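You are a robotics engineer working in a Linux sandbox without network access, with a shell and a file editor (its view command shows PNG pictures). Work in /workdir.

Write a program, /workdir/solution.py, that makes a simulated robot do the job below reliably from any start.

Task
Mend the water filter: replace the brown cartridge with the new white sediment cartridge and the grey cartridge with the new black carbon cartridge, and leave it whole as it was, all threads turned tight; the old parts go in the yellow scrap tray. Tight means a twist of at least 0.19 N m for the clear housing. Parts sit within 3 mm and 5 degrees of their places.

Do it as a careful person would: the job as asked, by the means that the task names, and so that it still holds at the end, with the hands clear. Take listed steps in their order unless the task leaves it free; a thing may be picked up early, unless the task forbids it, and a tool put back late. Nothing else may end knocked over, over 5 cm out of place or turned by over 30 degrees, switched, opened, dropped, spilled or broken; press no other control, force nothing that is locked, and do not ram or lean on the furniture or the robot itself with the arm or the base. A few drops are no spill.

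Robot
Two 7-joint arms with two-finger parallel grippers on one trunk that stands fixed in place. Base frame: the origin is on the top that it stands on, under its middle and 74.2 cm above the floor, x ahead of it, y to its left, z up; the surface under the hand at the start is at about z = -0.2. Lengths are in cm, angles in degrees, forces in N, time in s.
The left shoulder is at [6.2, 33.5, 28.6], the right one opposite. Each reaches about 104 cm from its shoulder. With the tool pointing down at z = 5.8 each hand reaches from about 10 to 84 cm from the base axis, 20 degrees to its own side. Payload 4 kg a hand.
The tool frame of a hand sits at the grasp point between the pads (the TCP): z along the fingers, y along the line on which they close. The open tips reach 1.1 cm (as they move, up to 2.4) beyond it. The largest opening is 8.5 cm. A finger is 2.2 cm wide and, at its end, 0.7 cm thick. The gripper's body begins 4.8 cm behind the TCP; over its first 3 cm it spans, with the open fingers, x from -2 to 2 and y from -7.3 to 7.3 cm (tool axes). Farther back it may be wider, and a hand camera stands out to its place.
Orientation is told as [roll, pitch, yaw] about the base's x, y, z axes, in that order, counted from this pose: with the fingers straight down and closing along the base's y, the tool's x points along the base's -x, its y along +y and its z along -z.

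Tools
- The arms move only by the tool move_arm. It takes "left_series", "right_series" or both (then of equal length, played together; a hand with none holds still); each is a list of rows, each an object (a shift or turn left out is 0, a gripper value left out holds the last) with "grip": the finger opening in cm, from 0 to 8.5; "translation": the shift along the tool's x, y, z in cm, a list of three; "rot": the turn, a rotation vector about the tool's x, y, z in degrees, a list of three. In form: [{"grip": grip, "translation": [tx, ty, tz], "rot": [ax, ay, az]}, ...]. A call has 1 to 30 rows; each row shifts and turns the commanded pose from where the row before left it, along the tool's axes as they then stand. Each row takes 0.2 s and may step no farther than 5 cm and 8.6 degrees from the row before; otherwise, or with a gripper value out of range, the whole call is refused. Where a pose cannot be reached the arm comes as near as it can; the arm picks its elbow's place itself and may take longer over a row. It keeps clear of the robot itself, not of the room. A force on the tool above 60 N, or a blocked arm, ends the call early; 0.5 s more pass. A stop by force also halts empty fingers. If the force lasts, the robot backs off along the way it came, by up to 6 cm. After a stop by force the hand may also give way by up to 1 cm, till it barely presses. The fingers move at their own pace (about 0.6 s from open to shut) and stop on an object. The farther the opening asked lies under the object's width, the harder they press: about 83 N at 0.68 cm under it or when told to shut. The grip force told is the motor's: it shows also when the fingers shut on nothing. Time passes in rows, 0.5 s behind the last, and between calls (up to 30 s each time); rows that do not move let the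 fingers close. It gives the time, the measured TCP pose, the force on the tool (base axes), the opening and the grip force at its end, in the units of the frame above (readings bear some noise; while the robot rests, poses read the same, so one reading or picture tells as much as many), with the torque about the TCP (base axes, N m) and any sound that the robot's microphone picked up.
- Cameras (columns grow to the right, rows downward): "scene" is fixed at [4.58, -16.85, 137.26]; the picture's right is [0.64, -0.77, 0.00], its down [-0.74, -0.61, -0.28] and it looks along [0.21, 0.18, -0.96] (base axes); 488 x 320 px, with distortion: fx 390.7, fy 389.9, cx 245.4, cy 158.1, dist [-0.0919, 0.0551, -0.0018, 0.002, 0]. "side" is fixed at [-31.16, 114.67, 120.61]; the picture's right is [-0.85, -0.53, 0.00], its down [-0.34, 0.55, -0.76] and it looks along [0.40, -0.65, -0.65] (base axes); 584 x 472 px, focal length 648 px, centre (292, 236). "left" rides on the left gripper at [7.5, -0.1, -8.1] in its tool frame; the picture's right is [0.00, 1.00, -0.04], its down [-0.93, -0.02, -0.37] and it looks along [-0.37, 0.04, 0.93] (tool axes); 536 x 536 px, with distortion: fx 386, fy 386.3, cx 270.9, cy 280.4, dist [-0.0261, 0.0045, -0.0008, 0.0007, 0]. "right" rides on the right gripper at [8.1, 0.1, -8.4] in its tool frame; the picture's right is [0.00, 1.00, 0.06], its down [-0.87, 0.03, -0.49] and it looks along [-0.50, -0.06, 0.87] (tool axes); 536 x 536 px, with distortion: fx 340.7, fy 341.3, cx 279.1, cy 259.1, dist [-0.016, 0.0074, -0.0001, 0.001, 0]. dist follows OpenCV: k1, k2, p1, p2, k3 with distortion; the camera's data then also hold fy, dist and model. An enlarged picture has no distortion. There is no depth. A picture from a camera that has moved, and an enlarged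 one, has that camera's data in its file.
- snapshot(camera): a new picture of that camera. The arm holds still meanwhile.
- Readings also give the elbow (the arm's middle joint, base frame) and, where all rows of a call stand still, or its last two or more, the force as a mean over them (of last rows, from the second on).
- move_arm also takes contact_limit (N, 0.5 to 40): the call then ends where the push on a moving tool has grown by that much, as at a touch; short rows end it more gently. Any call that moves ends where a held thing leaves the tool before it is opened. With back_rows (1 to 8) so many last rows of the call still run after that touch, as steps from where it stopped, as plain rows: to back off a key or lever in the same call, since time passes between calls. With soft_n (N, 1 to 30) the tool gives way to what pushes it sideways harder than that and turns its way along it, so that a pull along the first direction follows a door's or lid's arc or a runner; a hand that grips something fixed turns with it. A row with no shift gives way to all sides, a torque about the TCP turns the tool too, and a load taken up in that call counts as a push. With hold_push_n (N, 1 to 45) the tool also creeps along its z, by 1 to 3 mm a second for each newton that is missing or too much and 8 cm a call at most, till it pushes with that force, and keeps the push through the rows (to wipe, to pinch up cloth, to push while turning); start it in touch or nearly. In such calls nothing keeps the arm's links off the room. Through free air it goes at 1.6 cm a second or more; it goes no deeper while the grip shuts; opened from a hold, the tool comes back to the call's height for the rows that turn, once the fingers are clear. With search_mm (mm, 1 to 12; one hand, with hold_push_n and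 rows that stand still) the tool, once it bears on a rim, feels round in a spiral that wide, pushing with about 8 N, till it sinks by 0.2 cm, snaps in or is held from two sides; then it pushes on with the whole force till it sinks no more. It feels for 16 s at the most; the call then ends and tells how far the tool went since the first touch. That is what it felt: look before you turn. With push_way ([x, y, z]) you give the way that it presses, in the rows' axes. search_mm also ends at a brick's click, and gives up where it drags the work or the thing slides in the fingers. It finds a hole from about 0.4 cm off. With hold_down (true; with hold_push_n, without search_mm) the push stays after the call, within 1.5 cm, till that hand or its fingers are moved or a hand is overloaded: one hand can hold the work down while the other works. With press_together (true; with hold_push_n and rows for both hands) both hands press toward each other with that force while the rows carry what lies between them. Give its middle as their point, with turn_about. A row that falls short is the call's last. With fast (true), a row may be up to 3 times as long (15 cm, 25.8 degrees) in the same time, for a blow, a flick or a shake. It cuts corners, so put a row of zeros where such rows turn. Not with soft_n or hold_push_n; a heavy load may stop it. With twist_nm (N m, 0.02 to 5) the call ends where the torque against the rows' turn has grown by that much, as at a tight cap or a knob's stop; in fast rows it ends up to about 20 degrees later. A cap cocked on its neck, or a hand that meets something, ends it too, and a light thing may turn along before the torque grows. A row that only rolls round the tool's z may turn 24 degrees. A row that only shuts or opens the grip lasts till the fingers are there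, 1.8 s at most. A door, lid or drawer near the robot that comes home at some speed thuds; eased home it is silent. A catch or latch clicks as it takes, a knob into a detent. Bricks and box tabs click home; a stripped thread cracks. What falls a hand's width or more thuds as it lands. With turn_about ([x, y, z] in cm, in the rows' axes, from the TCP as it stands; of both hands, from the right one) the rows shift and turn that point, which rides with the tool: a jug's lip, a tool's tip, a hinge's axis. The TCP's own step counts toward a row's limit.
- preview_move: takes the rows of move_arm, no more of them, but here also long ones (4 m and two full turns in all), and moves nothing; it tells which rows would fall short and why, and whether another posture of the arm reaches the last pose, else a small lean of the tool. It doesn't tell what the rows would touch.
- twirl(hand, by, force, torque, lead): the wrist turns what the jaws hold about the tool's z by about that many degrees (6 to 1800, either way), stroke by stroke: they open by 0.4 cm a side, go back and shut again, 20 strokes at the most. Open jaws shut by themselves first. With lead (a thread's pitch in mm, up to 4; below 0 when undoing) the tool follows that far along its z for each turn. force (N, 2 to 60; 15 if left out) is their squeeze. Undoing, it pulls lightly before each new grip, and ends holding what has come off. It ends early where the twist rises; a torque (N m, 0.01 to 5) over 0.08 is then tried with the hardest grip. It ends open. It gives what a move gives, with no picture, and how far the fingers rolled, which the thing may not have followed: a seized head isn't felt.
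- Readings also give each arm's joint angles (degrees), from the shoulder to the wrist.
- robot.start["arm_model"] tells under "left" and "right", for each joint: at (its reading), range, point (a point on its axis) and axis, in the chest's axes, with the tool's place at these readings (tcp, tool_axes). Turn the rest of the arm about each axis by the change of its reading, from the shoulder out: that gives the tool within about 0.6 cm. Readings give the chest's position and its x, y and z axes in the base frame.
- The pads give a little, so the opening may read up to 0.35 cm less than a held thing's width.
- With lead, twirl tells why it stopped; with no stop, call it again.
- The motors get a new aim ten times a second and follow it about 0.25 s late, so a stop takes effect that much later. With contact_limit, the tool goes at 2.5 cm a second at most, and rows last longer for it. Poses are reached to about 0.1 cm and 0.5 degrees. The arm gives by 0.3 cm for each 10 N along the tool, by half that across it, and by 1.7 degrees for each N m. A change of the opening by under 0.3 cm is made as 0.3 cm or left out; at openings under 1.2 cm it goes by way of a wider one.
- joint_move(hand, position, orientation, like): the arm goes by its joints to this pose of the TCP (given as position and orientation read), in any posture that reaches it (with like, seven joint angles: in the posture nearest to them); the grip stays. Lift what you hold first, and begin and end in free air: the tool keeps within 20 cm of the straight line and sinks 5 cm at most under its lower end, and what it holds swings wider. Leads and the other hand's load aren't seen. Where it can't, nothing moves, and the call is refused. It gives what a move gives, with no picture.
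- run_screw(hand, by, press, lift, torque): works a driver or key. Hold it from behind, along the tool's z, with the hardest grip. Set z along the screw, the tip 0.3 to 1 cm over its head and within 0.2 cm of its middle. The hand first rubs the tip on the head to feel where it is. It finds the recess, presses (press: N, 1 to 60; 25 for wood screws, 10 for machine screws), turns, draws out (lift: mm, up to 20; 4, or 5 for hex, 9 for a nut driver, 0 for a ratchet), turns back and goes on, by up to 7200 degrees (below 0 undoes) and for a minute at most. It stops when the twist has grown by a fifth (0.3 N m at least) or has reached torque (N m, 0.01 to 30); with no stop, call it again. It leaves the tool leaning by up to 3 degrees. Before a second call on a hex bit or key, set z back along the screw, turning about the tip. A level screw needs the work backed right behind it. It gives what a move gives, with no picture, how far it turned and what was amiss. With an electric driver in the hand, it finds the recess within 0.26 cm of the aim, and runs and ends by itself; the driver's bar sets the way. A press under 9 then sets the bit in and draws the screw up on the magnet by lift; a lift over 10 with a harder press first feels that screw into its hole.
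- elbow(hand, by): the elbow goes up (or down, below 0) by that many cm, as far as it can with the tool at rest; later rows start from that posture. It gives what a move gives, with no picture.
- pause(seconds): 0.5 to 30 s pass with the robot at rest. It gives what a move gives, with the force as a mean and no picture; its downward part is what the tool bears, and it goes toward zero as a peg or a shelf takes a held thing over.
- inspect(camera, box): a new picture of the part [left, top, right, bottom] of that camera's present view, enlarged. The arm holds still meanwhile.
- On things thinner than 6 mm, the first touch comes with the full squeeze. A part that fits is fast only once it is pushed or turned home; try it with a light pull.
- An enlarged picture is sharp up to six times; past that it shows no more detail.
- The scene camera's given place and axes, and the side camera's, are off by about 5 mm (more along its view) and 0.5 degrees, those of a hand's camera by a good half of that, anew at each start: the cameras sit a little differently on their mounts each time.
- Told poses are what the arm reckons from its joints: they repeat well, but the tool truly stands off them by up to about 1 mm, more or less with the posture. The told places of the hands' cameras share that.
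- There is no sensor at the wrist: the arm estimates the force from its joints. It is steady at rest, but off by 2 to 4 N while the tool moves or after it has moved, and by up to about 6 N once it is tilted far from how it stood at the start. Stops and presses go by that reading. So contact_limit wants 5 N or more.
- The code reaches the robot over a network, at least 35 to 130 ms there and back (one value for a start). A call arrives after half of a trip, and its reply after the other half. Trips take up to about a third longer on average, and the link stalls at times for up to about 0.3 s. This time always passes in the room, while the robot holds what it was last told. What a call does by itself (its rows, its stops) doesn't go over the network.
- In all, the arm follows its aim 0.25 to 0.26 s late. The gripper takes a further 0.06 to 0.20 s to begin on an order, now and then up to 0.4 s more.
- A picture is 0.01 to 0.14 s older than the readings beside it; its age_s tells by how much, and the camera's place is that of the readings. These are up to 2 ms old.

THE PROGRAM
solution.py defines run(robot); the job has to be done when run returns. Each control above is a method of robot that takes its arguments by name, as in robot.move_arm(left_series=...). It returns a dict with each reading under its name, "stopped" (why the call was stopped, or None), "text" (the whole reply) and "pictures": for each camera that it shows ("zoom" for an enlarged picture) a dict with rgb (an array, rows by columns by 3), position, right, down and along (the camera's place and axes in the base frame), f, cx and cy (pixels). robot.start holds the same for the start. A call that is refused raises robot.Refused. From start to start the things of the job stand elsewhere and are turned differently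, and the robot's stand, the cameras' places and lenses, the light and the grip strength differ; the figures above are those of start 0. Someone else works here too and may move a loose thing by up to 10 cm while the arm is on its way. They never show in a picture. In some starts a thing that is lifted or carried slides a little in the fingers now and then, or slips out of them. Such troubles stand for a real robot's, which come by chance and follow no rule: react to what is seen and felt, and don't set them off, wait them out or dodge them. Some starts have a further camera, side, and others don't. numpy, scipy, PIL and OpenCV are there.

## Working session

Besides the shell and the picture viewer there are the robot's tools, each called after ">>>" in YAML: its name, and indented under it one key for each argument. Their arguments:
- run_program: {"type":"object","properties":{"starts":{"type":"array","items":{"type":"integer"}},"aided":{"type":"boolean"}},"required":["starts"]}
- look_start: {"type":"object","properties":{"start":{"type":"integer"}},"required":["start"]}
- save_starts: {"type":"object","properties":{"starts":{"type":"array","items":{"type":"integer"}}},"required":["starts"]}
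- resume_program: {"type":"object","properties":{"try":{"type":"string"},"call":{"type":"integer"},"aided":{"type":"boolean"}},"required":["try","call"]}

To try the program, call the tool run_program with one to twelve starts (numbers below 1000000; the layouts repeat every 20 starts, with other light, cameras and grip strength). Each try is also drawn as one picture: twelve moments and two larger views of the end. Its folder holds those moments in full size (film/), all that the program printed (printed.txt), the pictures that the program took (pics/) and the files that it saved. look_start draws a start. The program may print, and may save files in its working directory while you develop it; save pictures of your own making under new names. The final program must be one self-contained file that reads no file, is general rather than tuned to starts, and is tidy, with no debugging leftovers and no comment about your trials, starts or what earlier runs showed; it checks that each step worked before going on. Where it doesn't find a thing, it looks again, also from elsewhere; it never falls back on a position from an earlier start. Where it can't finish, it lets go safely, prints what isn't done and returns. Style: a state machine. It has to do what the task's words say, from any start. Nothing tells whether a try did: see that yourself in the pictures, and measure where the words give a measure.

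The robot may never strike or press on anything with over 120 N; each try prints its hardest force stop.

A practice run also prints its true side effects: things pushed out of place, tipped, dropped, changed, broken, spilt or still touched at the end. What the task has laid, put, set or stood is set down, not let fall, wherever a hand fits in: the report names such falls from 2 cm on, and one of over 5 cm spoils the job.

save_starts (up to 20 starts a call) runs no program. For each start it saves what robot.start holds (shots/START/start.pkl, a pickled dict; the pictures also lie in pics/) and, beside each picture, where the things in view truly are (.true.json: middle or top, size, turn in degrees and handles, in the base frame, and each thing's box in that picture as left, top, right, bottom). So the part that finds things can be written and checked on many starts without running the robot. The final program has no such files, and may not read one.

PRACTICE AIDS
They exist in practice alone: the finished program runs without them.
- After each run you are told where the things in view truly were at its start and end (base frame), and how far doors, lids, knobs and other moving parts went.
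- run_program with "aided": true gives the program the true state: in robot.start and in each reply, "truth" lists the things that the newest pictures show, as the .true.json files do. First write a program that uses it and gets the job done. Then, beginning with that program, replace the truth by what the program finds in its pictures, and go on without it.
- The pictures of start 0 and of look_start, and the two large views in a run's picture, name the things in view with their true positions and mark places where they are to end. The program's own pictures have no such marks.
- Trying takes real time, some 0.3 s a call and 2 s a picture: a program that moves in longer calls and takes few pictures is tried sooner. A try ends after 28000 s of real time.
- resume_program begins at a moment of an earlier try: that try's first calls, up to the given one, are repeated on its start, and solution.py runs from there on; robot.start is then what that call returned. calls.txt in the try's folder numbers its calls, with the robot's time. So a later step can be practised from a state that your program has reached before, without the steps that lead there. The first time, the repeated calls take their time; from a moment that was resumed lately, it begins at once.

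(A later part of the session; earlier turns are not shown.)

```bash
cd /workdir && cat src/h_job.py
```

```text
# ---------------------------------------------------------------- the job

class State(Enum):
    SURVEY = auto()
    DECIDE = auto()
    RELOCATE = auto()
    FIND = auto()
    STAND = auto()
    UNSCREW = auto()
    UNCAP = auto()
    SCRAP = auto()
    FIT = auto()
    TIGHTEN = auto()
    CHECK = auto()
    RECOVER = auto()
    GIVE_UP = auto()
    FINISH = auto()
    DONE = auto()


class Job:
    """The state machine. Each step works on one part and hands back to DECIDE, which picks the next."""

    TRIES_PER_STEP = 7

    def __init__(self, robot):
        link = Link(robot)
        self.bench = Bench()
        self.arms = [Arm(link, "left"), Arm(link, "right")]
        self.pilot = Pilot(self.bench, self.arms)
        self.eyes = Eyes(link, self.bench, self.pilot)
        self.fitter = None          # the arm that turns the housings while the other holds the filter
        self.brace_room = None      # the room that the holding arm needs
        self.stroke = None          # the angle by which the wrist turns a housing in one go
        self.part = None
        self.checked = False
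        self.tries = Counter()

    def run(self):
        state = State.SURVEY
        while state is not State.DONE:
            state = self.step(state)

    def step(self, state):
        if state not in (State.DECIDE, State.GIVE_UP):
            self.tries[state, self.part] += 1
            if self.tries[state, self.part] > self.TRIES_PER_STEP * (3 if state is State.RECOVER else 1):
                return State.GIVE_UP
            self.pilot.variety = 4.0 * min(self.tries[state, self.part] - 1, 4)
        try:
            return getattr(self, state.name.lower())() or State.DECIDE
        except Setback as setback:
            print(f"{state.name}: {setback}")
            return State.RECOVER

    # States

    def survey(self):
        self.eyes.survey()
        options = [(*self.pilot.best_brace(self.pilot.other(arm)), arm) for arm in self.arms]
        _, pose, fitter = min(options, key=lambda option: option[0])
        if pose is None:
            raise Setback("neither hand can hold the filter down")
        holder = self.pilot.other(fitter)
        self.fitter, self.brace_room = fitter, holder.balls(holder.solve(pose), 0)

    def open_steps(self):
        """What is still to do, in order, as pairs of a state and its part."""
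        seats, seated = self.bench.seats, Place.SEATED
        steps = [(State.FIND, part) for part in self.bench.parts if part.place is Place.LOST]
        steps += [(State.STAND, part) for part in self.bench.parts if part.place is Place.LOOSE and part.shape.axis[2] < 0.9]
        steps += [(State.UNSCREW, seat.housing) for seat in seats
                  if seat.housing.place is seated and not (seat.new.place is seat.cap.place is seated)]
        steps += [(State.UNCAP, seat.cap) for seat in seats if seat.cap.place is seated and seat.new.place is not seated]
        for seat in seats:
            steps += [(State.SCRAP, seat.old)] * (seat.old.place is not Place.SCRAPPED)
            steps += [(State.FIT, seat.new)] * (seat.new.place is not seated)
        steps += [(State.FIT, seat.cap) for seat in seats if seat.cap.place is not seated]
        for seat in seats:
            steps += [(State.FIT, seat.housing)] * (seat.housing.place is not seated)
            steps += [(State.TIGHTEN, seat.housing)] * (not seat.tight)
        return steps

    def decide(self):
        if self.fitter is None:
            return State.SURVEY
        steps = self.open_steps()
        self.checked = self.checked and not steps
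        state, self.part = steps[0] if steps else (State.FINISH if self.checked else State.CHECK, None)
        if self.bench.in_doubt:
            state = State.RELOCATE
        braced = state in (State.UNSCREW, State.UNCAP, State.TIGHTEN) or (state is State.FIT and self.part.kind is HOUSING)
        if self.pilot.holder and not braced:
            self.pilot.make_room(self.pilot.holder)
        return state

    def relocate(self):
        self.eyes.relocate()

    def find(self):
        self.eyes.search(self.part)

    def stand(self):
        """Stand a part upright where the fitting arm can take it from above."""
        part = self.part
        leans = (0, 45, -45, 35, -35, 25, -25, 60, -60, 90, -90, 120, -120)
        arm, grasp = self.pilot.best_grasp(part, self.arms, leans, self.parking(part))
        if arm is None:
            raise Setback(f"no hand can get at the {part.kind.name}")
        self.take(arm, part, grasp)
        self.park(arm)

    def unscrew(self):
        arm, housing = self.fitter, self.part
        self.take(arm, housing, self.start_of_stroke(housing, -1))
        for turned in np.arange(self.stroke, 2 * THREAD_TURN, self.stroke):
            if arm.roll(-self.stroke, 12, THREAD_PITCH, twist_nm=1.6):
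                raise Setback("the housing does not turn")
            if turned > THREAD_TURN + 100:
                start = arm.pose
                if not arm.feel(start.raised(1.2), 0.1):
                    break
                arm.move(start)
            self.change_grip(arm, self.stroke)
        else:
            raise Setback("the housing does not come off its thread")
        housing.place, housing.seat.tight = Place.HELD, False
        arm.load.centre[2] -= THREAD_PITCH * THREAD_TURN / 360
        self.park(arm)

    def uncap(self):
        arm, cap = self.fitter, self.part
        self.hold_filter()
        _, grasp = self.pilot.best_grasp(cap, [arm], (0,), lambda _: self.seat_spot(cap), cap.seat.parts)
        if grasp is None:
            raise Setback("the hand cannot get at the cap")
        self.take(arm, cap, grasp)
        if arm.move(arm.pose.raised(3), 0.15, contact_limit=40):
            raise Setback("the cap does not come off")
        cap.place = Place.HELD
        self.park(arm)

    def scrap(self):
        part = self.part
        arm, grasp = self.pilot.best_grasp(part, self.arms, (0, 20, -20, 40, -40), lambda _: self.pilot.tray_spots(part))
        if arm is None and part.place is Place.LOOSE:
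            return State.STAND
        if arm is None:
            raise Setback(f"no hand can bring the {part.kind.name} to the tray")
        self.take(arm, part, grasp)
        if arm.feel(arm.pose.raised(2), 0.25):
            raise Setback(f"the {part.kind.name} is stuck")
        part.place = Place.HELD
        for _ in range(3):
            self.lift(arm)
            planned, pose = self.bench.tray.centre, self.placement(arm, self.pilot.tray_spots(part))
            self.eyes.track_tray(self.eyes.approach(arm, self.pilot.aloft(arm, pose)))
            if level_distance(planned, self.bench.tray.centre) < 2:
                break
        self.set_down(arm, self.placement(arm, self.pilot.tray_spots(part)), Place.SCRAPPED)
        return State.DECIDE

    def fit(self):
        """Put a new cartridge, a cap or a housing on its seat."""
        part = self.part
        arms = [self.fitter] if part.kind is HOUSING else self.arms
        arm, grasp = self.pilot.best_grasp(part, arms, (0,), lambda _: self.seat_spot(part), part.seat.parts)
        if arm is None and self.pilot.holder:
            self.pilot.release()
            return State.FIT
        if arm is None:
            return State.STAND
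        self.take(arm, part, grasp)
        self.lift(arm)
        self.lower_onto_seat(arm, part)
        if part.kind is HOUSING:
            arm.press(8, 4, search_mm=4)
            part.place = Place.SEATED
            return State.TIGHTEN
        if part.kind is CAP and not any(arm.press(force) for force in (22, 33, 44)):
            raise Setback("the cap did not snap home")
        self.let_go(arm, Place.SEATED)
        return State.DECIDE

    def tighten(self):
        """Screw a housing down until it twice running withstands the twist."""
        arm, housing = self.fitter, self.part
        if arm.part is not housing:
            self.take(arm, housing, self.start_of_stroke(housing, 1))
        for _ in range(int(1.8 * THREAD_TURN / self.stroke)):
            start, rolled, stopped = arm.pose, 0, False
            while rolled < self.stroke - 8:
                stopped_before, rolled_before = stopped, rolled
                stopped = arm.roll(self.stroke - rolled, 1 if stopped else 2, THREAD_PITCH, twist_nm=TIGHT_TWIST)
                rolled = angle_between(start.axes[:, 0], arm.pose.axes[:, 0]) if stopped else self.stroke
                if stopped and "torque" not in stopped:
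                    raise Setback("the hand was stopped while turning the housing")
                if stopped and stopped_before and rolled < rolled_before + 5:
                    self.let_go(arm, Place.SEATED)
                    housing.seat.tight = True
                    return
            self.change_grip(arm, -rolled)
        if not arm.feel(arm.pose.raised(1.2), 0.1):
            housing.place = Place.HELD
        raise Setback("the housing does not get tight")

    def check(self):
        self.eyes.check_result()
        self.checked = True

    def recover(self):
        """Get the hands empty and up, whatever went wrong."""
        for arm in self.arms:
            if arm.part and arm.part.place is Place.SEATED:
                self.let_go(arm, Place.SEATED)
            elif arm.part:
                self.park(arm)
            elif arm is not self.pilot.holder:
                self.pilot.rise(arm)

    def give_up(self):
        for arm in sorted(self.arms, key=lambda arm: arm is self.pilot.holder):
            try:
                if arm.part:
                    arm.feel(arm.pose.raised(self.bench.table - 1 - arm.held.centre[2] + arm.held.rise))
                    self.let_go(arm, Place.LOOSE)
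                self.pilot.rest(arm)
            except Setback as setback:
                print(f"GIVE_UP: {setback}")
        steps = [f"{state.name.lower()} the {part.kind.name}" for state, part in self.open_steps()]
        print("Not done: " + (", ".join(steps) or "the last check"))
        return State.DONE

    def finish(self):
        for arm in self.arms:
            self.pilot.rest(arm)
        print("The filter has its new cartridges and is closed tight; the old ones are in the tray.")
        return State.DONE

    # Handling

    def parking(self, part):
        return lambda _: self.pilot.parking_spots(self.fitter, part, self.brace_room)

    def seat_spot(self, part):
        return [self.bench.home(part).foot], [0.0]

    def placement(self, arm, spots, without=()):
        feet, costs = spots
        cost, pose = self.pilot.best_placement(arm, arm.load, feet, costs, without) if len(feet) else (BLOCKED, None)
        if cost >= BLOCKED and self.pilot.holder:
            self.pilot.release()
            return self.placement(arm, spots, without)
        if cost >= BLOCKED:
            raise Setback(f"there is no room to put the {arm.part.kind.name} down")
        return pose

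    def hold_filter(self):
        """Press the loose filter onto the board with the hand that is not fitting."""
        pilot = self.pilot
        arm = pilot.other(self.fitter)
        if pilot.holder is arm and arm.reading("contact_force")[2] > BRACE_FORCE / 2:
            return
        pilot.make_room(arm)
        self.eyes.track_filter(self.eyes.look_at(self.bench.deck.position + UP * 5, 2, [arm]))
        _, pose = pilot.best_brace(arm)
        if pose is None:
            raise Setback("there is no room to hold the filter down")
        arm.grip(0)
        pilot.travel(arm, pilot.aloft(arm, pose))
        if arm.feel(pose.raised(1.2)):
            raise Setback("the holding hand touched something over the deck")
        arm.press(BRACE_FORCE, 16, push_way=(-UP @ pose.axes).tolist(), soft_n=2, hold_down=True)
        if np.linalg.norm(arm.pose.position - pose.position) > 1.5 or arm.reading("contact_force")[2] < BRACE_FORCE / 2:
            raise Setback("the holding hand does not bear on the deck")
        pilot.holder, self.brace_room = arm, arm.body

    def start_of_stroke(self, housing, way):
        self.hold_filter()
        cost, middle, self.stroke = self.pilot.stroke(self.fitter, housing.seat, self.pilot.holder.body)
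        if cost >= BLOCKED:
            raise Setback("there is no room to turn the housing")
        return middle.turned(turn(UP, way * self.stroke / 2), middle.position)

    def take(self, arm, part, grasp):
        """Go to a part, see where exactly it is by now, and close the fingers on it."""
        self.pilot.make_room(arm)
        planned = part.shape
        arm.grip(open_width(planned))
        clear = planned.centre[2] + planned.rise + 4.5 - grasp.position[2]
        views = self.eyes.approach(arm, grasp.raised(clear))
        if part.place is Place.SEATED:
            self.eyes.track_filter(views)
        else:
            self.eyes.track(part, views)
        shift = part.shape.centre - planned.centre
        if np.linalg.norm(shift) > 1.5 or angle_between(planned.axis, part.shape.axis) > 12:
            raise Setback(f"the {part.kind.name} has moved")
        swivel = 0 if planned.upright else bearing(part.shape.axis) - bearing(planned.axis)
        grasp = grasp.turned(turn(UP, swivel), planned.centre).shifted(shift)
        arm.glide(grasp.raised(clear - 0.7))
        if arm.feel(grasp) and arm.pose.position[2] > grasp.position[2] + 0.5:
            raise Setback(f"the fingers touched something on their way round the {part.kind.name}")
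        self.close_fingers(arm, part)
        if part.place is not Place.SEATED:
            part.place = Place.HELD

    def close_fingers(self, arm, part):
        width = 2 * part.shape.radius
        arm.grip(width - SQUEEZE)
        if not arm.squeezing or abs(arm.opening - width) > 0.55:
            arm.grip(open_width(part.shape))
            if part.place is not Place.SEATED:
                part.place = Place.LOST
            raise Setback(f"the fingers did not get the {part.kind.name}")
        arm.part, arm.load = part, in_hand(part, arm.pose)

    def open_fingers(self, arm, place):
        part = arm.give_up_part(place)
        if place is Place.SEATED:
            part.shape = self.bench.home(part)
        arm.grip(2 * part.shape.radius + 1.5)
        return part

    def let_go(self, arm, place):
        self.open_fingers(arm, place)
        self.pilot.rise(arm)

    def change_grip(self, arm, degrees):
        """Let go of a housing, turn the wrist back and take hold again."""
        housing = self.open_fingers(arm, Place.SEATED)
        arm.roll(degrees, 12)
        pose = arm.pose
        arm.glide(Pose(at_height(housing.shape.centre, pose.position[2]), tool_axes(bearing(-pose.axes[:, 0]))))
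        self.close_fingers(arm, housing)

    def lift(self, arm):
        """Raise the held part over everything and see how it sits in the fingers."""
        self.pilot.rise(arm)
        self.eyes.view(arm)

    def park(self, arm):
        self.lift(arm)
        self.set_down(arm, self.placement(arm, self.parking(arm.part)(arm)), Place.LOOSE)

    def set_down(self, arm, pose, place):
        """Carry the held part to where this pose would put it, and lower it until it stands."""
        bench, target = self.bench, arm.load.out_of(pose)
        if level_distance(arm.pose.position, pose.position) > 0.3 or angle_between(arm.pose.axes[:, 0], pose.axes[:, 0]) > 3:
            self.pilot.travel(arm, self.pilot.aloft(arm, pose))
        self.eyes.view(arm)
        pose = aligned(arm.pose, arm.load, target)
        if not (arm.feel(pose.raised(1.3)) or arm.feel(pose.raised(-2), 0.15)):
            raise Setback("the part found nothing to stand on")
        if self.height_over(arm, target, 1.0) > 1.0:
            bench.spots = bench.spots[np.linalg.norm((bench.spots - target.centre)[:, :2], axis=1) > 6]
            raise Setback("something is in the way of setting the part down")
        self.let_go(arm, place)

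    def height_over(self, arm, target, expected):
        """How far the held part is over its target; if that is more than expected, it may have slid."""
        if arm.held.centre[2] - target.centre[2] > expected:
            self.eyes.view(arm)
        return arm.held.centre[2] - target.centre[2]

    def lower_onto_seat(self, arm, part):
        bench = self.bench
        if part.kind is HOUSING:
            tallest, rest, pose = CAP.seat_level + CAP.height, 1.5, self.start_of_stroke(part, 1)
        else:
            tallest, rest, pose = POST_HEIGHT, 0.7, self.placement(arm, self.seat_spot(part), part.seat.parts)
        entry = (tallest - part.kind.seat_level) * bench.scale
        self.eyes.track_filter(self.eyes.approach(arm, self.pilot.aloft(arm, pose)))
        home = bench.home(part)
        pose = aligned(arm.pose, arm.load, home)
        arm.glide(pose.raised(entry + 3))
        for _ in range(3):
            for height, step in ((entry + 0.8, 0.5), (entry - 0.8, 0.15), (min(1.6, entry - 0.9), 0.5), (-1.2, 0.15)):
                if arm.pose.position[2] > pose.position[2] + height and arm.feel(pose.raised(height), step):
                    break
            if self.height_over(arm, home, rest) < rest:
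                return
            arm.press(8, search_mm=4)
            pose = pose.shifted(at_height(arm.pose.position - pose.position, 0))
        raise Setback(f"the {part.kind.name} does not go down onto its seat")


def aligned(pose, load, target):
    """The pose nearest to a given one that puts a held part at the target."""
    held = load.out_of(pose)
    tilt = Rotation.from_rotvec(np.cross(held.axis, target.axis)).as_matrix()
    return pose.turned(tilt, held.centre).shifted(target.centre - held.centre)


def run(robot):
    Job(robot).run()
```

```bash
cd /workdir && cat src/g_eyes.py src/z_debug.py
```

```text
# ---------------------------------------------------------------- looking

class Eyes:
    """Takes pictures and keeps the bench's record true to them."""

    def __init__(self, link, bench, pilot):
        self.link, self.bench, self.pilot = link, bench, pilot
        self.sweeps = 0

    def view(self, arm):
        view = View(self.link.picture(arm.side), arm.mount)
        view.hide_fingers(arm.pose, arm.opening)
        view.hide_balls(self.pilot.other(arm).body)
        if arm.part:
            self.track_load(arm, view)
        return view.without([arm.held], 0.3) if arm.part and arm.part.kind is not HOUSING else view

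    def overview(self):
        view = View(self.link.picture("scene"))
        for arm in self.pilot.arms:
            view.hide_balls(arm.body)
        return view

    def sweep(self):
        """Pictures all round from both hands, high over the bench; each sweep is made from elsewhere."""
        ahead, aside = ((31, 18), (41, 22), (26, 26))[self.sweeps % 3]
        self.sweeps += 1
        pilot, views = self.pilot, []
        for arm in sorted(pilot.arms, key=lambda arm: abs(arm.pose.position[1])):
            poses = [Pose(np.array([ahead, aside * arm.sign, 37.0]), tool_axes(yaw * arm.sign)) for yaw in (20, 110, 200, 290)]
            for pose in poses[::1 if arm.joints[6] > 0 else -1]:
                pilot.travel(arm, pose)
                views.append(self.view(arm))
        return views

    def look_at(self, target, count, arms=None):
        """Pictures of a point from several sides, by whichever of these arms gets at it best."""
        pilot = self.pilot
        leans = np.repeat([0, 20, -20, 40, -40], 18)
        axes = tool_axes(np.tile(np.arange(0, 360, 20), 5), leans)
        distance = (target[2] - self.bench.ceiling - 4) / axes[:, 2, 2]
        poses = Pose(target - axes[..., 2] * distance[:, None], axes)
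        options = []
        for arm in arms or pilot.arms:
            joints = arm.solve(poses)
            obstacles = pilot.obstacles() + [pilot.parked_body(pilot.other(arm))]
            costs = crowding(arm.balls(joints, WIDE_OPEN), obstacles) + BLOCKED * ~arm.reaches(joints) + 0.1 * np.abs(leans)
            options.append((np.sort(costs)[:12].mean() + level_distance(arm.pose.position, target) / 20, arm, joints, costs))
        _, arm, joints, costs = min(options, key=lambda option: option[0])
        pilot.make_room(arm)
        pilot.rise(arm)
        arm.grip(WIDE_OPEN)
        cameras, views = poses.carry([(8, 0, -8)])[:, 0], []
        while len(views) < count and costs.min() < BLOCKED:
            best = int(np.argmin(costs + np.abs(joints - arm.joints).max(1) / 40))
            pilot.travel(arm, poses[best])
            views.append(self.view(arm))
            costs = costs + 2 * np.maximum(13 - np.linalg.norm(cameras - cameras[best], axis=1), 0)
        if not views:
            raise Setback("no camera can be brought near enough")
        return views

    def approach(self, arm, pose):
        """Bring the hand to a pose over its work; returns a picture from the way there and one from the pose."""
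        pilot = self.pilot
        high = pilot.aloft(arm, pose)
        angles = np.array([-120, -100, -70, -40, 0, 40, 70, 100, 120])
        turned = Pose.stack([high.turned(turn(UP, angle), high.position) for angle in angles])
        joints = arm.solve(turned)
        costs = crowding(arm.balls(joints, arm.opening, arm.load), pilot.obstacles() + [pilot.other(arm).body])
        costs += BLOCKED * (~arm.reaches(joints) | (np.abs(joints[:, 6] - arm.solve(high)[6]) > 170))
        costs += np.abs(np.abs(angles) - 110) / 10 + np.abs(joints[:, 6] - arm.joints[6]) / 100
        pilot.travel(arm, turned[int(np.argmin(costs))])
        first = self.view(arm)
        pilot.travel(arm, high)
        if high.position[2] > pose.position[2] + 0.3 and arm.feel(pose):
            raise Setback("the hand touched something on its way down")
        return [first, self.view(arm)]

    def survey(self):
        """Find the filter, calibrate the hands' cameras on it, and find all else round it."""
        bench, pilot = self.bench, self.pilot
        bench.deck = None
        bench.fixtures = [standing(MAST_FOOT, 5.5, 40)] + [standing(at_height(arm.shoulder, 0), 6, 18) for arm in pilot.arms]
        views = self.sweep()
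        caps = find_seated_caps(views)
        if caps is None:
            raise Setback("the filter is not in sight")
        self.place_filter(caps, views)
        leaflet = find_leaflet(views, bench.table, bench.deck, [arm.shoulder for arm in pilot.arms])
        if leaflet is None and self.sweeps < 3:
            raise Setback("the leaflet is not in sight")
        bench.fixtures += leaflet or []
        near = []
        for arm in pilot.arms:
            near += self.look_at((caps[0].centre + caps[1].centre) / 2, 5, [arm])
        caps, support = fit_seated_caps(near + views, caps, [arm.mount for arm in pilot.arms])
        if support < 0.5:
            raise Setback("the filter is not clearly seen")
        self.place_filter(caps, near + views)
        views.append(self.overview())
        bench.tray = find_tray(views, bench.board, bench.deck.position, 50)
        if bench.tray is None:
            raise Setback("the scrap tray is not in sight")
        for seat in reversed(bench.seats):
            self.follow_leads(seat.new, views)
        things = [part.shape for part in bench.parts] + bench.filter_shapes() + [bench.tray] + (leaflet or [])[:1]
        spots = find_clear_ground([view.without(things) for view in views + near], bench.deck, bench.board)
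        bench.spots = spots[leaflet[1].distance(spots) > LEAFLET_DEPTH - 3] if leaflet else spots

    def place_filter(self, caps, views):
        """Set the filter's pose from its two caps; the browner cartridge tells which end is which."""
        bench = self.bench
        first, second = sorted((cap.centre for cap in caps),
                               key=lambda centre: -colour_share(views, "brown", centre - np.outer(range(3, 8), UP))[0].mean())
        bench.scale = level_distance(first, second) / SEAT_SPACING
        depth = (CAP.seat_level + CAP.height / 2) * bench.scale
        bench.set_deck(Pose((first + second) / 2 - UP * depth, turn(UP, bearing(second - first))))

    def track_filter(self, views):
        """Correct the filter's pose by its blue caps and rings."""
        bench = self.bench
        cartridges = [part.shape for seat in bench.seats for part in (seat.old, seat.new) if part.place is Place.SEATED]
        caps = [seat.cap.shape for seat in bench.seats if seat.cap.place is Place.SEATED]
        low_views = [view.without(cartridges + caps + [bench.post(seat) for seat in bench.seats]) for view in views]

        def deck(change):
            return Pose(bench.deck.position + at_height(change, 0), turn(UP, change[2]) @ bench.deck.axes)

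        def curves(change):
            return [(view, "blue", mark.outline(view.origin))
                    for seat in bench.seats for mark in bench.marks(seat, deck(change))
                    for view in (views if mark.foot[2] > bench.deck.position[2] + 1 else low_views)]

        change, support = fit_curves(curves, [0.5, 0.5, 3])
        if support < 0.45:
            bench.in_doubt = True
            raise Setback("the filter is not where it was")
        bench.set_deck(deck(change))

    def track_tray(self, views):
        bench = self.bench
        tray = find_tray(views, bench.tray.centre[2] - TRAY_HEIGHT / 2, bench.tray.centre, 15)
        if tray is None:
            bench.in_doubt = True
            raise Setback("the scrap tray is not where it was")
        bench.tray = tray

    def relocate(self):
        """Find the filter and the tray anew, near where they were."""
        bench = self.bench
        views = self.look_at(bench.deck.position + UP * 3, 4)
        marks = [bench.marks(seat)[0] for seat in bench.seats]
        found = [best_poses(views, "blue", mark.radius, mark.height, grid(mark.centre, 16, 0.3), 4) for mark in marks]
        pair = pair_up((a, b) for a, b in product(*found) if (b[1].centre - a[1].centre) @ bench.deck.axes[:, 0] > 0)
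        if pair:
            first, second = (at_height(mark.centre, bench.deck.position[2]) for mark in pair)
            bench.set_deck(Pose((first + second) / 2, turn(UP, bearing(second - first))))
        self.track_filter(views)
        self.track_tray(self.look_at(bench.tray.centre, 3))
        bench.in_doubt = False

    def track(self, part, views):
        """Correct the pose of a part that lies about; it may have been moved a little way."""
        score, shape = refine_level(views, part.kind, part.shape)
        if score > CONFIRMED:
            part.shape = shape
        elif not self.pick_out(part, views, part.shape.centre, 13):
            part.place = Place.LOST
            raise Setback(f"the {part.kind.name} is not where it was")

    def track_load(self, arm, view):
        """See how the held part sits in the fingers by now: it may have slid down, or swung as well."""
        kind, held, pose = arm.part.kind, arm.held, arm.pose
        centres = held.centre - np.outer(np.arange(-1, kind.bite, 0.05), UP)
        scores = likeness([view], kind, replace(held, centre=centres, axis=np.tile(held.axis, (len(centres), 1))), 0.06, 24)
        slid = replace(held, centre=centres[np.argmax(scores - 0.01 * np.abs(centres[:, 2] - held.centre[2]))])
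        across = np.cross(pose.axes[:, 1], held.axis)
        score, swung = refine([view], kind, slid, [0.6 * across, 0.8 * held.axis], [0.2 * across])
        if max(score, scores.max()) > CONFIRMED:
            arm.load = (swung if score > scores.max() + 0.12 else slid).into(pose)

    def likeliest(self, part, views, around, reach, ruled_out=()):
        """The likeliest pose of a part near a point, on the table, the board or the filter, and its likeness."""
        bench = self.bench
        points = grid(at_height(around, 0), reach, 0.6)
        ground = np.concatenate([points + UP * bench.table, points + UP * bench.board])
        on_deck = points + UP * bench.deck.position[2]
        on_deck = on_deck[bench.filter_shapes()[0].distance(on_deck) < 3]
        ground = np.concatenate([ground, on_deck, on_deck - UP * 1.2, on_deck - UP * 2.4])
        taken = [*bench.things([part]), *ruled_out, bench.ground(bench.table)]
        return find_part(views, part.kind, bench.upright(part.kind, around), ground, taken)

    def pick_out(self, part, views, around, reach):
        """Whether the pictures show the part lying about near a point; if so, that is noted."""
        score, shape = self.likeliest(part, views, around, reach)
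        if score > RECOGNISED:
            part.shape, part.place = shape, Place.LOOSE
        return score > RECOGNISED

    def on_seat(self, part, views):
        """The part's shape if the pictures show it on or just over its seat, or None."""
        score, shape = refine(views, part.kind, self.bench.home(part), np.diag([0.1, 0.1, 0.7]), [])
        return shape if score > CONFIRMED else None

    def search(self, part):
        """Look for a part where it was last, and then all over the bench."""
        bench, seat = self.bench, part.seat
        if part.shape is not None:
            last = part.shape.centre
            views = self.look_at(at_height(last, bench.board + 3), 4)
            shape = self.on_seat(part, views) if level_distance(last, bench.socket(seat)) < 3 else None
            if shape:
                to_fit = part is seat.new or (part is seat.cap and seat.new.place is Place.SEATED)
                part.shape, part.place = shape, Place.LOOSE if to_fit else Place.SEATED
            if shape or self.pick_out(part, views, last, 22):
                return
        self.follow_leads(part, self.sweep() + [self.overview()])

    def follow_leads(self, part, views):
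        """Look closely at what resembles a part in pictures of the whole bench, until the part is found."""
        ruled_out = []
        for _ in range(3):
            _, lead = self.likeliest(part, views, self.bench.deck.position, 50, ruled_out)
            if lead is None:
                break
            if self.pick_out(part, self.look_at(lead.centre, 3), lead.centre, 12):
                return
            ruled_out.append(lead)
        raise Setback(f"the {part.kind.name} is not in sight")

    def check_result(self):
        """See that both housings are right down and that the old cartridges are in the tray."""
        bench = self.bench
        views = self.look_at(bench.tray.centre + UP * 3, 3)
        self.track_tray(views)
        for seat in bench.seats:
            self.track(seat.old, views)
            seat.old.place = Place.SCRAPPED if bench.in_tray(seat.old) else Place.LOOSE
        views = self.look_at(bench.deck.position + UP * 6, 3)
        self.track_filter(views)
        for seat in bench.seats:
            shape = self.on_seat(seat.housing, views)
            if shape and shape.foot[2] > bench.deck.position[2] + 0.4:
                seat.tight = False




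# ================================================================ DEBUG TAIL (development only)
import pickle, time, traceback
np.set_printoptions(precision=2, suppress=True, linewidth=200)
LOG = open('log.txt', 'w'); REC = []; DBG = {'n': 0, 'truth': None, 'job': None}
def log(*a):
    print(*a, file=LOG); LOG.flush()
def T(name):
    t = DBG['truth']
    if isinstance(t, dict): t = t['things']
    return [x for x in t or [] if x['name'] == name]
_call = Link.call
def call(self, control, **k):
    try: r = _call(self, control, **k)
    except Setback as e:
        log('REFUSED', control, k, e); raise
    DBG['n'] += 1
    if control == 'snapshot':
        if 'truth' in r: DBG['truth'] = r['truth']
        DBG['pic'] = DBG['n']; DBG['cam'] = k['camera']
        log(DBG['n'], 'snapshot', k['camera']); return r
    h = k.get('hand') or ('left' if 'left_series' in k else 'right')
    ex = [l for l in r['text'].split('\n') if not l.startswith(('left_', 'right_', 'chest', 't:', 'stopped')) and 'joints allow' not in l]
    log(DBG['n'], f"t{r['t']:.0f}", control[:5], h[0], len(k.get(h + '_series', [])), {a[:9]: v for a, v in k.items() if a in ('contact_limit', 'hold_push_n', 'twist_nm', 'search_mm')} or '',
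        r[h + '_position'], r[h + '_orientation'], 'F', r[h + '_contact_force'], 'Tz', r[h + '_wrist_torque'][2], 'w', r[h + '_width'], 'g', round(r[h + '_grip_force']),
        'j3', round(r[h + '_joint angles'][2]), 'j7', round(r[h + '_joint angles'][6]), r['stopped'] or '', ex or '')
    return r
Link.call = call
_vinit = View.__init__
def vinit(self, *a):
    _vinit(self, *a)
    self.meta = dict(n=DBG['pic'], cam=DBG['cam'], truth=DBG['truth'],
                     reading={k: v for k, v in DBG['job'].eyes.link.readings.items() if k.startswith(('left_', 'right_'))})
    DBG.setdefault('views', []).append(self.meta)
View.__init__ = vinit
def state():
    j = DBG['job']; b = j.bench
    d = lambda s: None if s is None else dict(s.__dict__)
    return dict(parts=[(p.place.name, d(p.shape)) for p in b.parts], deck=d(b.deck), scale=b.scale, tray=d(b.tray), fixtures=[d(f) for f in b.fixtures], spots=b.spots,
                mounts={a.side: a.mount.copy() for a in j.arms}, loads={a.side: (b.parts.index(a.part), d(a.load)) for a in j.arms if a.part})
def record(what, views, **k):
    REC.append(dict(what=what, views=[v.meta for v in views], state=state(), **k))
def true_shape(part, near=None):
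    c = T(part.kind.name)
    if not c: return None
    b = DBG['job'].bench
    if near is None and part.shape is not None: near = part.shape.centre
    if part.place is Place.LOST:
        twins = [p.shape.centre for p in b.parts if p is not part and p.kind is part.kind]
        c = [t for t in c if all(np.linalg.norm(t['centre'] - x) > 2 for x in twins)]
        if not c: return None
    t = c[0] if near is None else min(c, key=lambda t: np.linalg.norm(t['centre'] - near))
    axis = UP if t['tilt'] < 45 else -UP if t['tilt'] > 135 else heading(t['yaw'] + 90)
    s = Cylinder(np.array(t['centre'], float), axis, part.kind.radius * b.scale, part.kind.height * b.scale); s.tilt = t['tilt']
    return s
def true_deck():
    t = T('water filter base')
    if not t or 'base' not in DBG: return None
    axes = turn(UP, t[0]['yaw'] + DBG['base'][1])
    return Pose(t[0]['centre'] + axes @ DBG['base'][0], axes)
def wrap(name):
    real = getattr(Eyes, name)
    def outer(f):
        setattr(Eyes, name, lambda self, *a: f(self, lambda: real(self, *a), *a))
    return outer
_fit, _refine, _find = fit_curves, refine, find_part
def fit_curves(*a):
    r = _fit(*a); DBG['sup'] = round(r[1], 2); return r
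def refine(*a):
    r = _refine(*a); DBG['score'] = round(r[0], 2); return r
def find_part(*a):
    r = _find(*a); DBG['score'] = round(r[0], 2); return r
@wrap('track_filter')
def _(self, real, views):
    record('filter', views); d = true_deck(); b = self.bench; old = b.deck
    try: real()
    finally: log('  SEE filter', DBG['sup'], 'moved', (b.deck.position - old.position)[:2], 'ERR', d and np.ravel([(b.socket(s) - b.socket(s, d))[:2] for s in b.seats]))
@wrap('track')
def _(self, real, part, views):
    record('track', views, part=self.bench.parts.index(part)); s = true_shape(part); old = part.shape
    try: real()
    finally: log('  SEE', part.kind.name, DBG['score'], 'moved', part.shape.centre - old.centre, 'ERR', s and (part.shape.centre - s.centre, s.tilt))
@wrap('track_load')
def _(self, real, arm, view):
    record('load', [view]); old = arm.load; real(); s = true_shape(arm.part, arm.held.centre)
    log('  SEE load', arm.part.kind.name, DBG['score'], 'moved', arm.load.centre - old.centre, round(angle_between(arm.load.axis, old.axis), 1), 'ERR', s and (arm.load.centre - s.into(arm.pose).centre, s.tilt))
@wrap('track_tray')
def _(self, real, views):
    record('tray', views); t = T('yellow scrap tray'); b = self.bench; old = b.tray
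    try: real()
    finally: log('  SEE tray', DBG['sup'], 'moved', b.tray.centre - old.centre, 'ERR', t and (b.tray.centre - t[0]['centre'], np.sort(b.tray.size) - np.sort(t[0]['size'])))
@wrap('likeliest')
def _(self, real, part, views, around, reach, *ro):
    record('search', views, part=self.bench.parts.index(part), around=around, reach=reach); t0 = time.process_time(); score, shape = real(); s = true_shape(part)
    log('  SEE search', part.kind.name, round(score, 2), shape and (shape.centre, shape.axis), 'TRUE', s and (s.centre, s.tilt), 'cpu', round(time.process_time() - t0))
    return score, shape
@wrap('on_seat')
def _(self, real, part, views):
    record('seat', views, part=self.bench.parts.index(part)); r = real()
    log('  SEE seat', part.kind.name, DBG['score'], r and r.centre - self.bench.home(part).centre); return r
_step = Job.step
def step(self, st):
    if st is not State.DECIDE: log('==', st.name, self.part and (self.part.kind.name, self.part.seat.side), 'fitter', self.fitter and self.fitter.side, 'real', round(time.time() - DBG['t0']), 'cpu', round(time.process_time()))
    return _step(self, st)
Job.step = step
_sinit = Setback.__init__
def sinit(self, *a):
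    _sinit(self, *a); log('SETBACK', *a)
Setback.__init__ = sinit
def run(robot):
    DBG['t0'] = time.time(); DBG['truth'] = robot.start.get('truth'); DBG['truth0'] = DBG['truth']
    if DBG['truth'] and T('water filter base') and T('brown cartridge') and T('grey cartridge'):
        p, q = (np.array(T(n)[0]['centre']) for n in ('brown cartridge', 'grey cartridge')); t = T('water filter base')[0]
        deck = at_height((p + q) / 2, p[2] - 4.4 * level_distance(p, q) / 10.2)
        DBG['base'] = ((deck - t['centre']) @ turn(UP, bearing(q - p)), bearing(q - p) - t['yaw'])
    DBG['job'] = job = Job(robot)
    try: job.run()
    except Exception: log(traceback.format_exc()); print(traceback.format_exc()[-900:])
    finally:
        pickle.dump(dict(rec=REC, views=DBG.get('views'), truth0=DBG['truth0'], end=state()), open('rec.pkl', 'wb'))
        print('real', round(time.time() - DBG['t0']), 'calls', DBG['n'])
```

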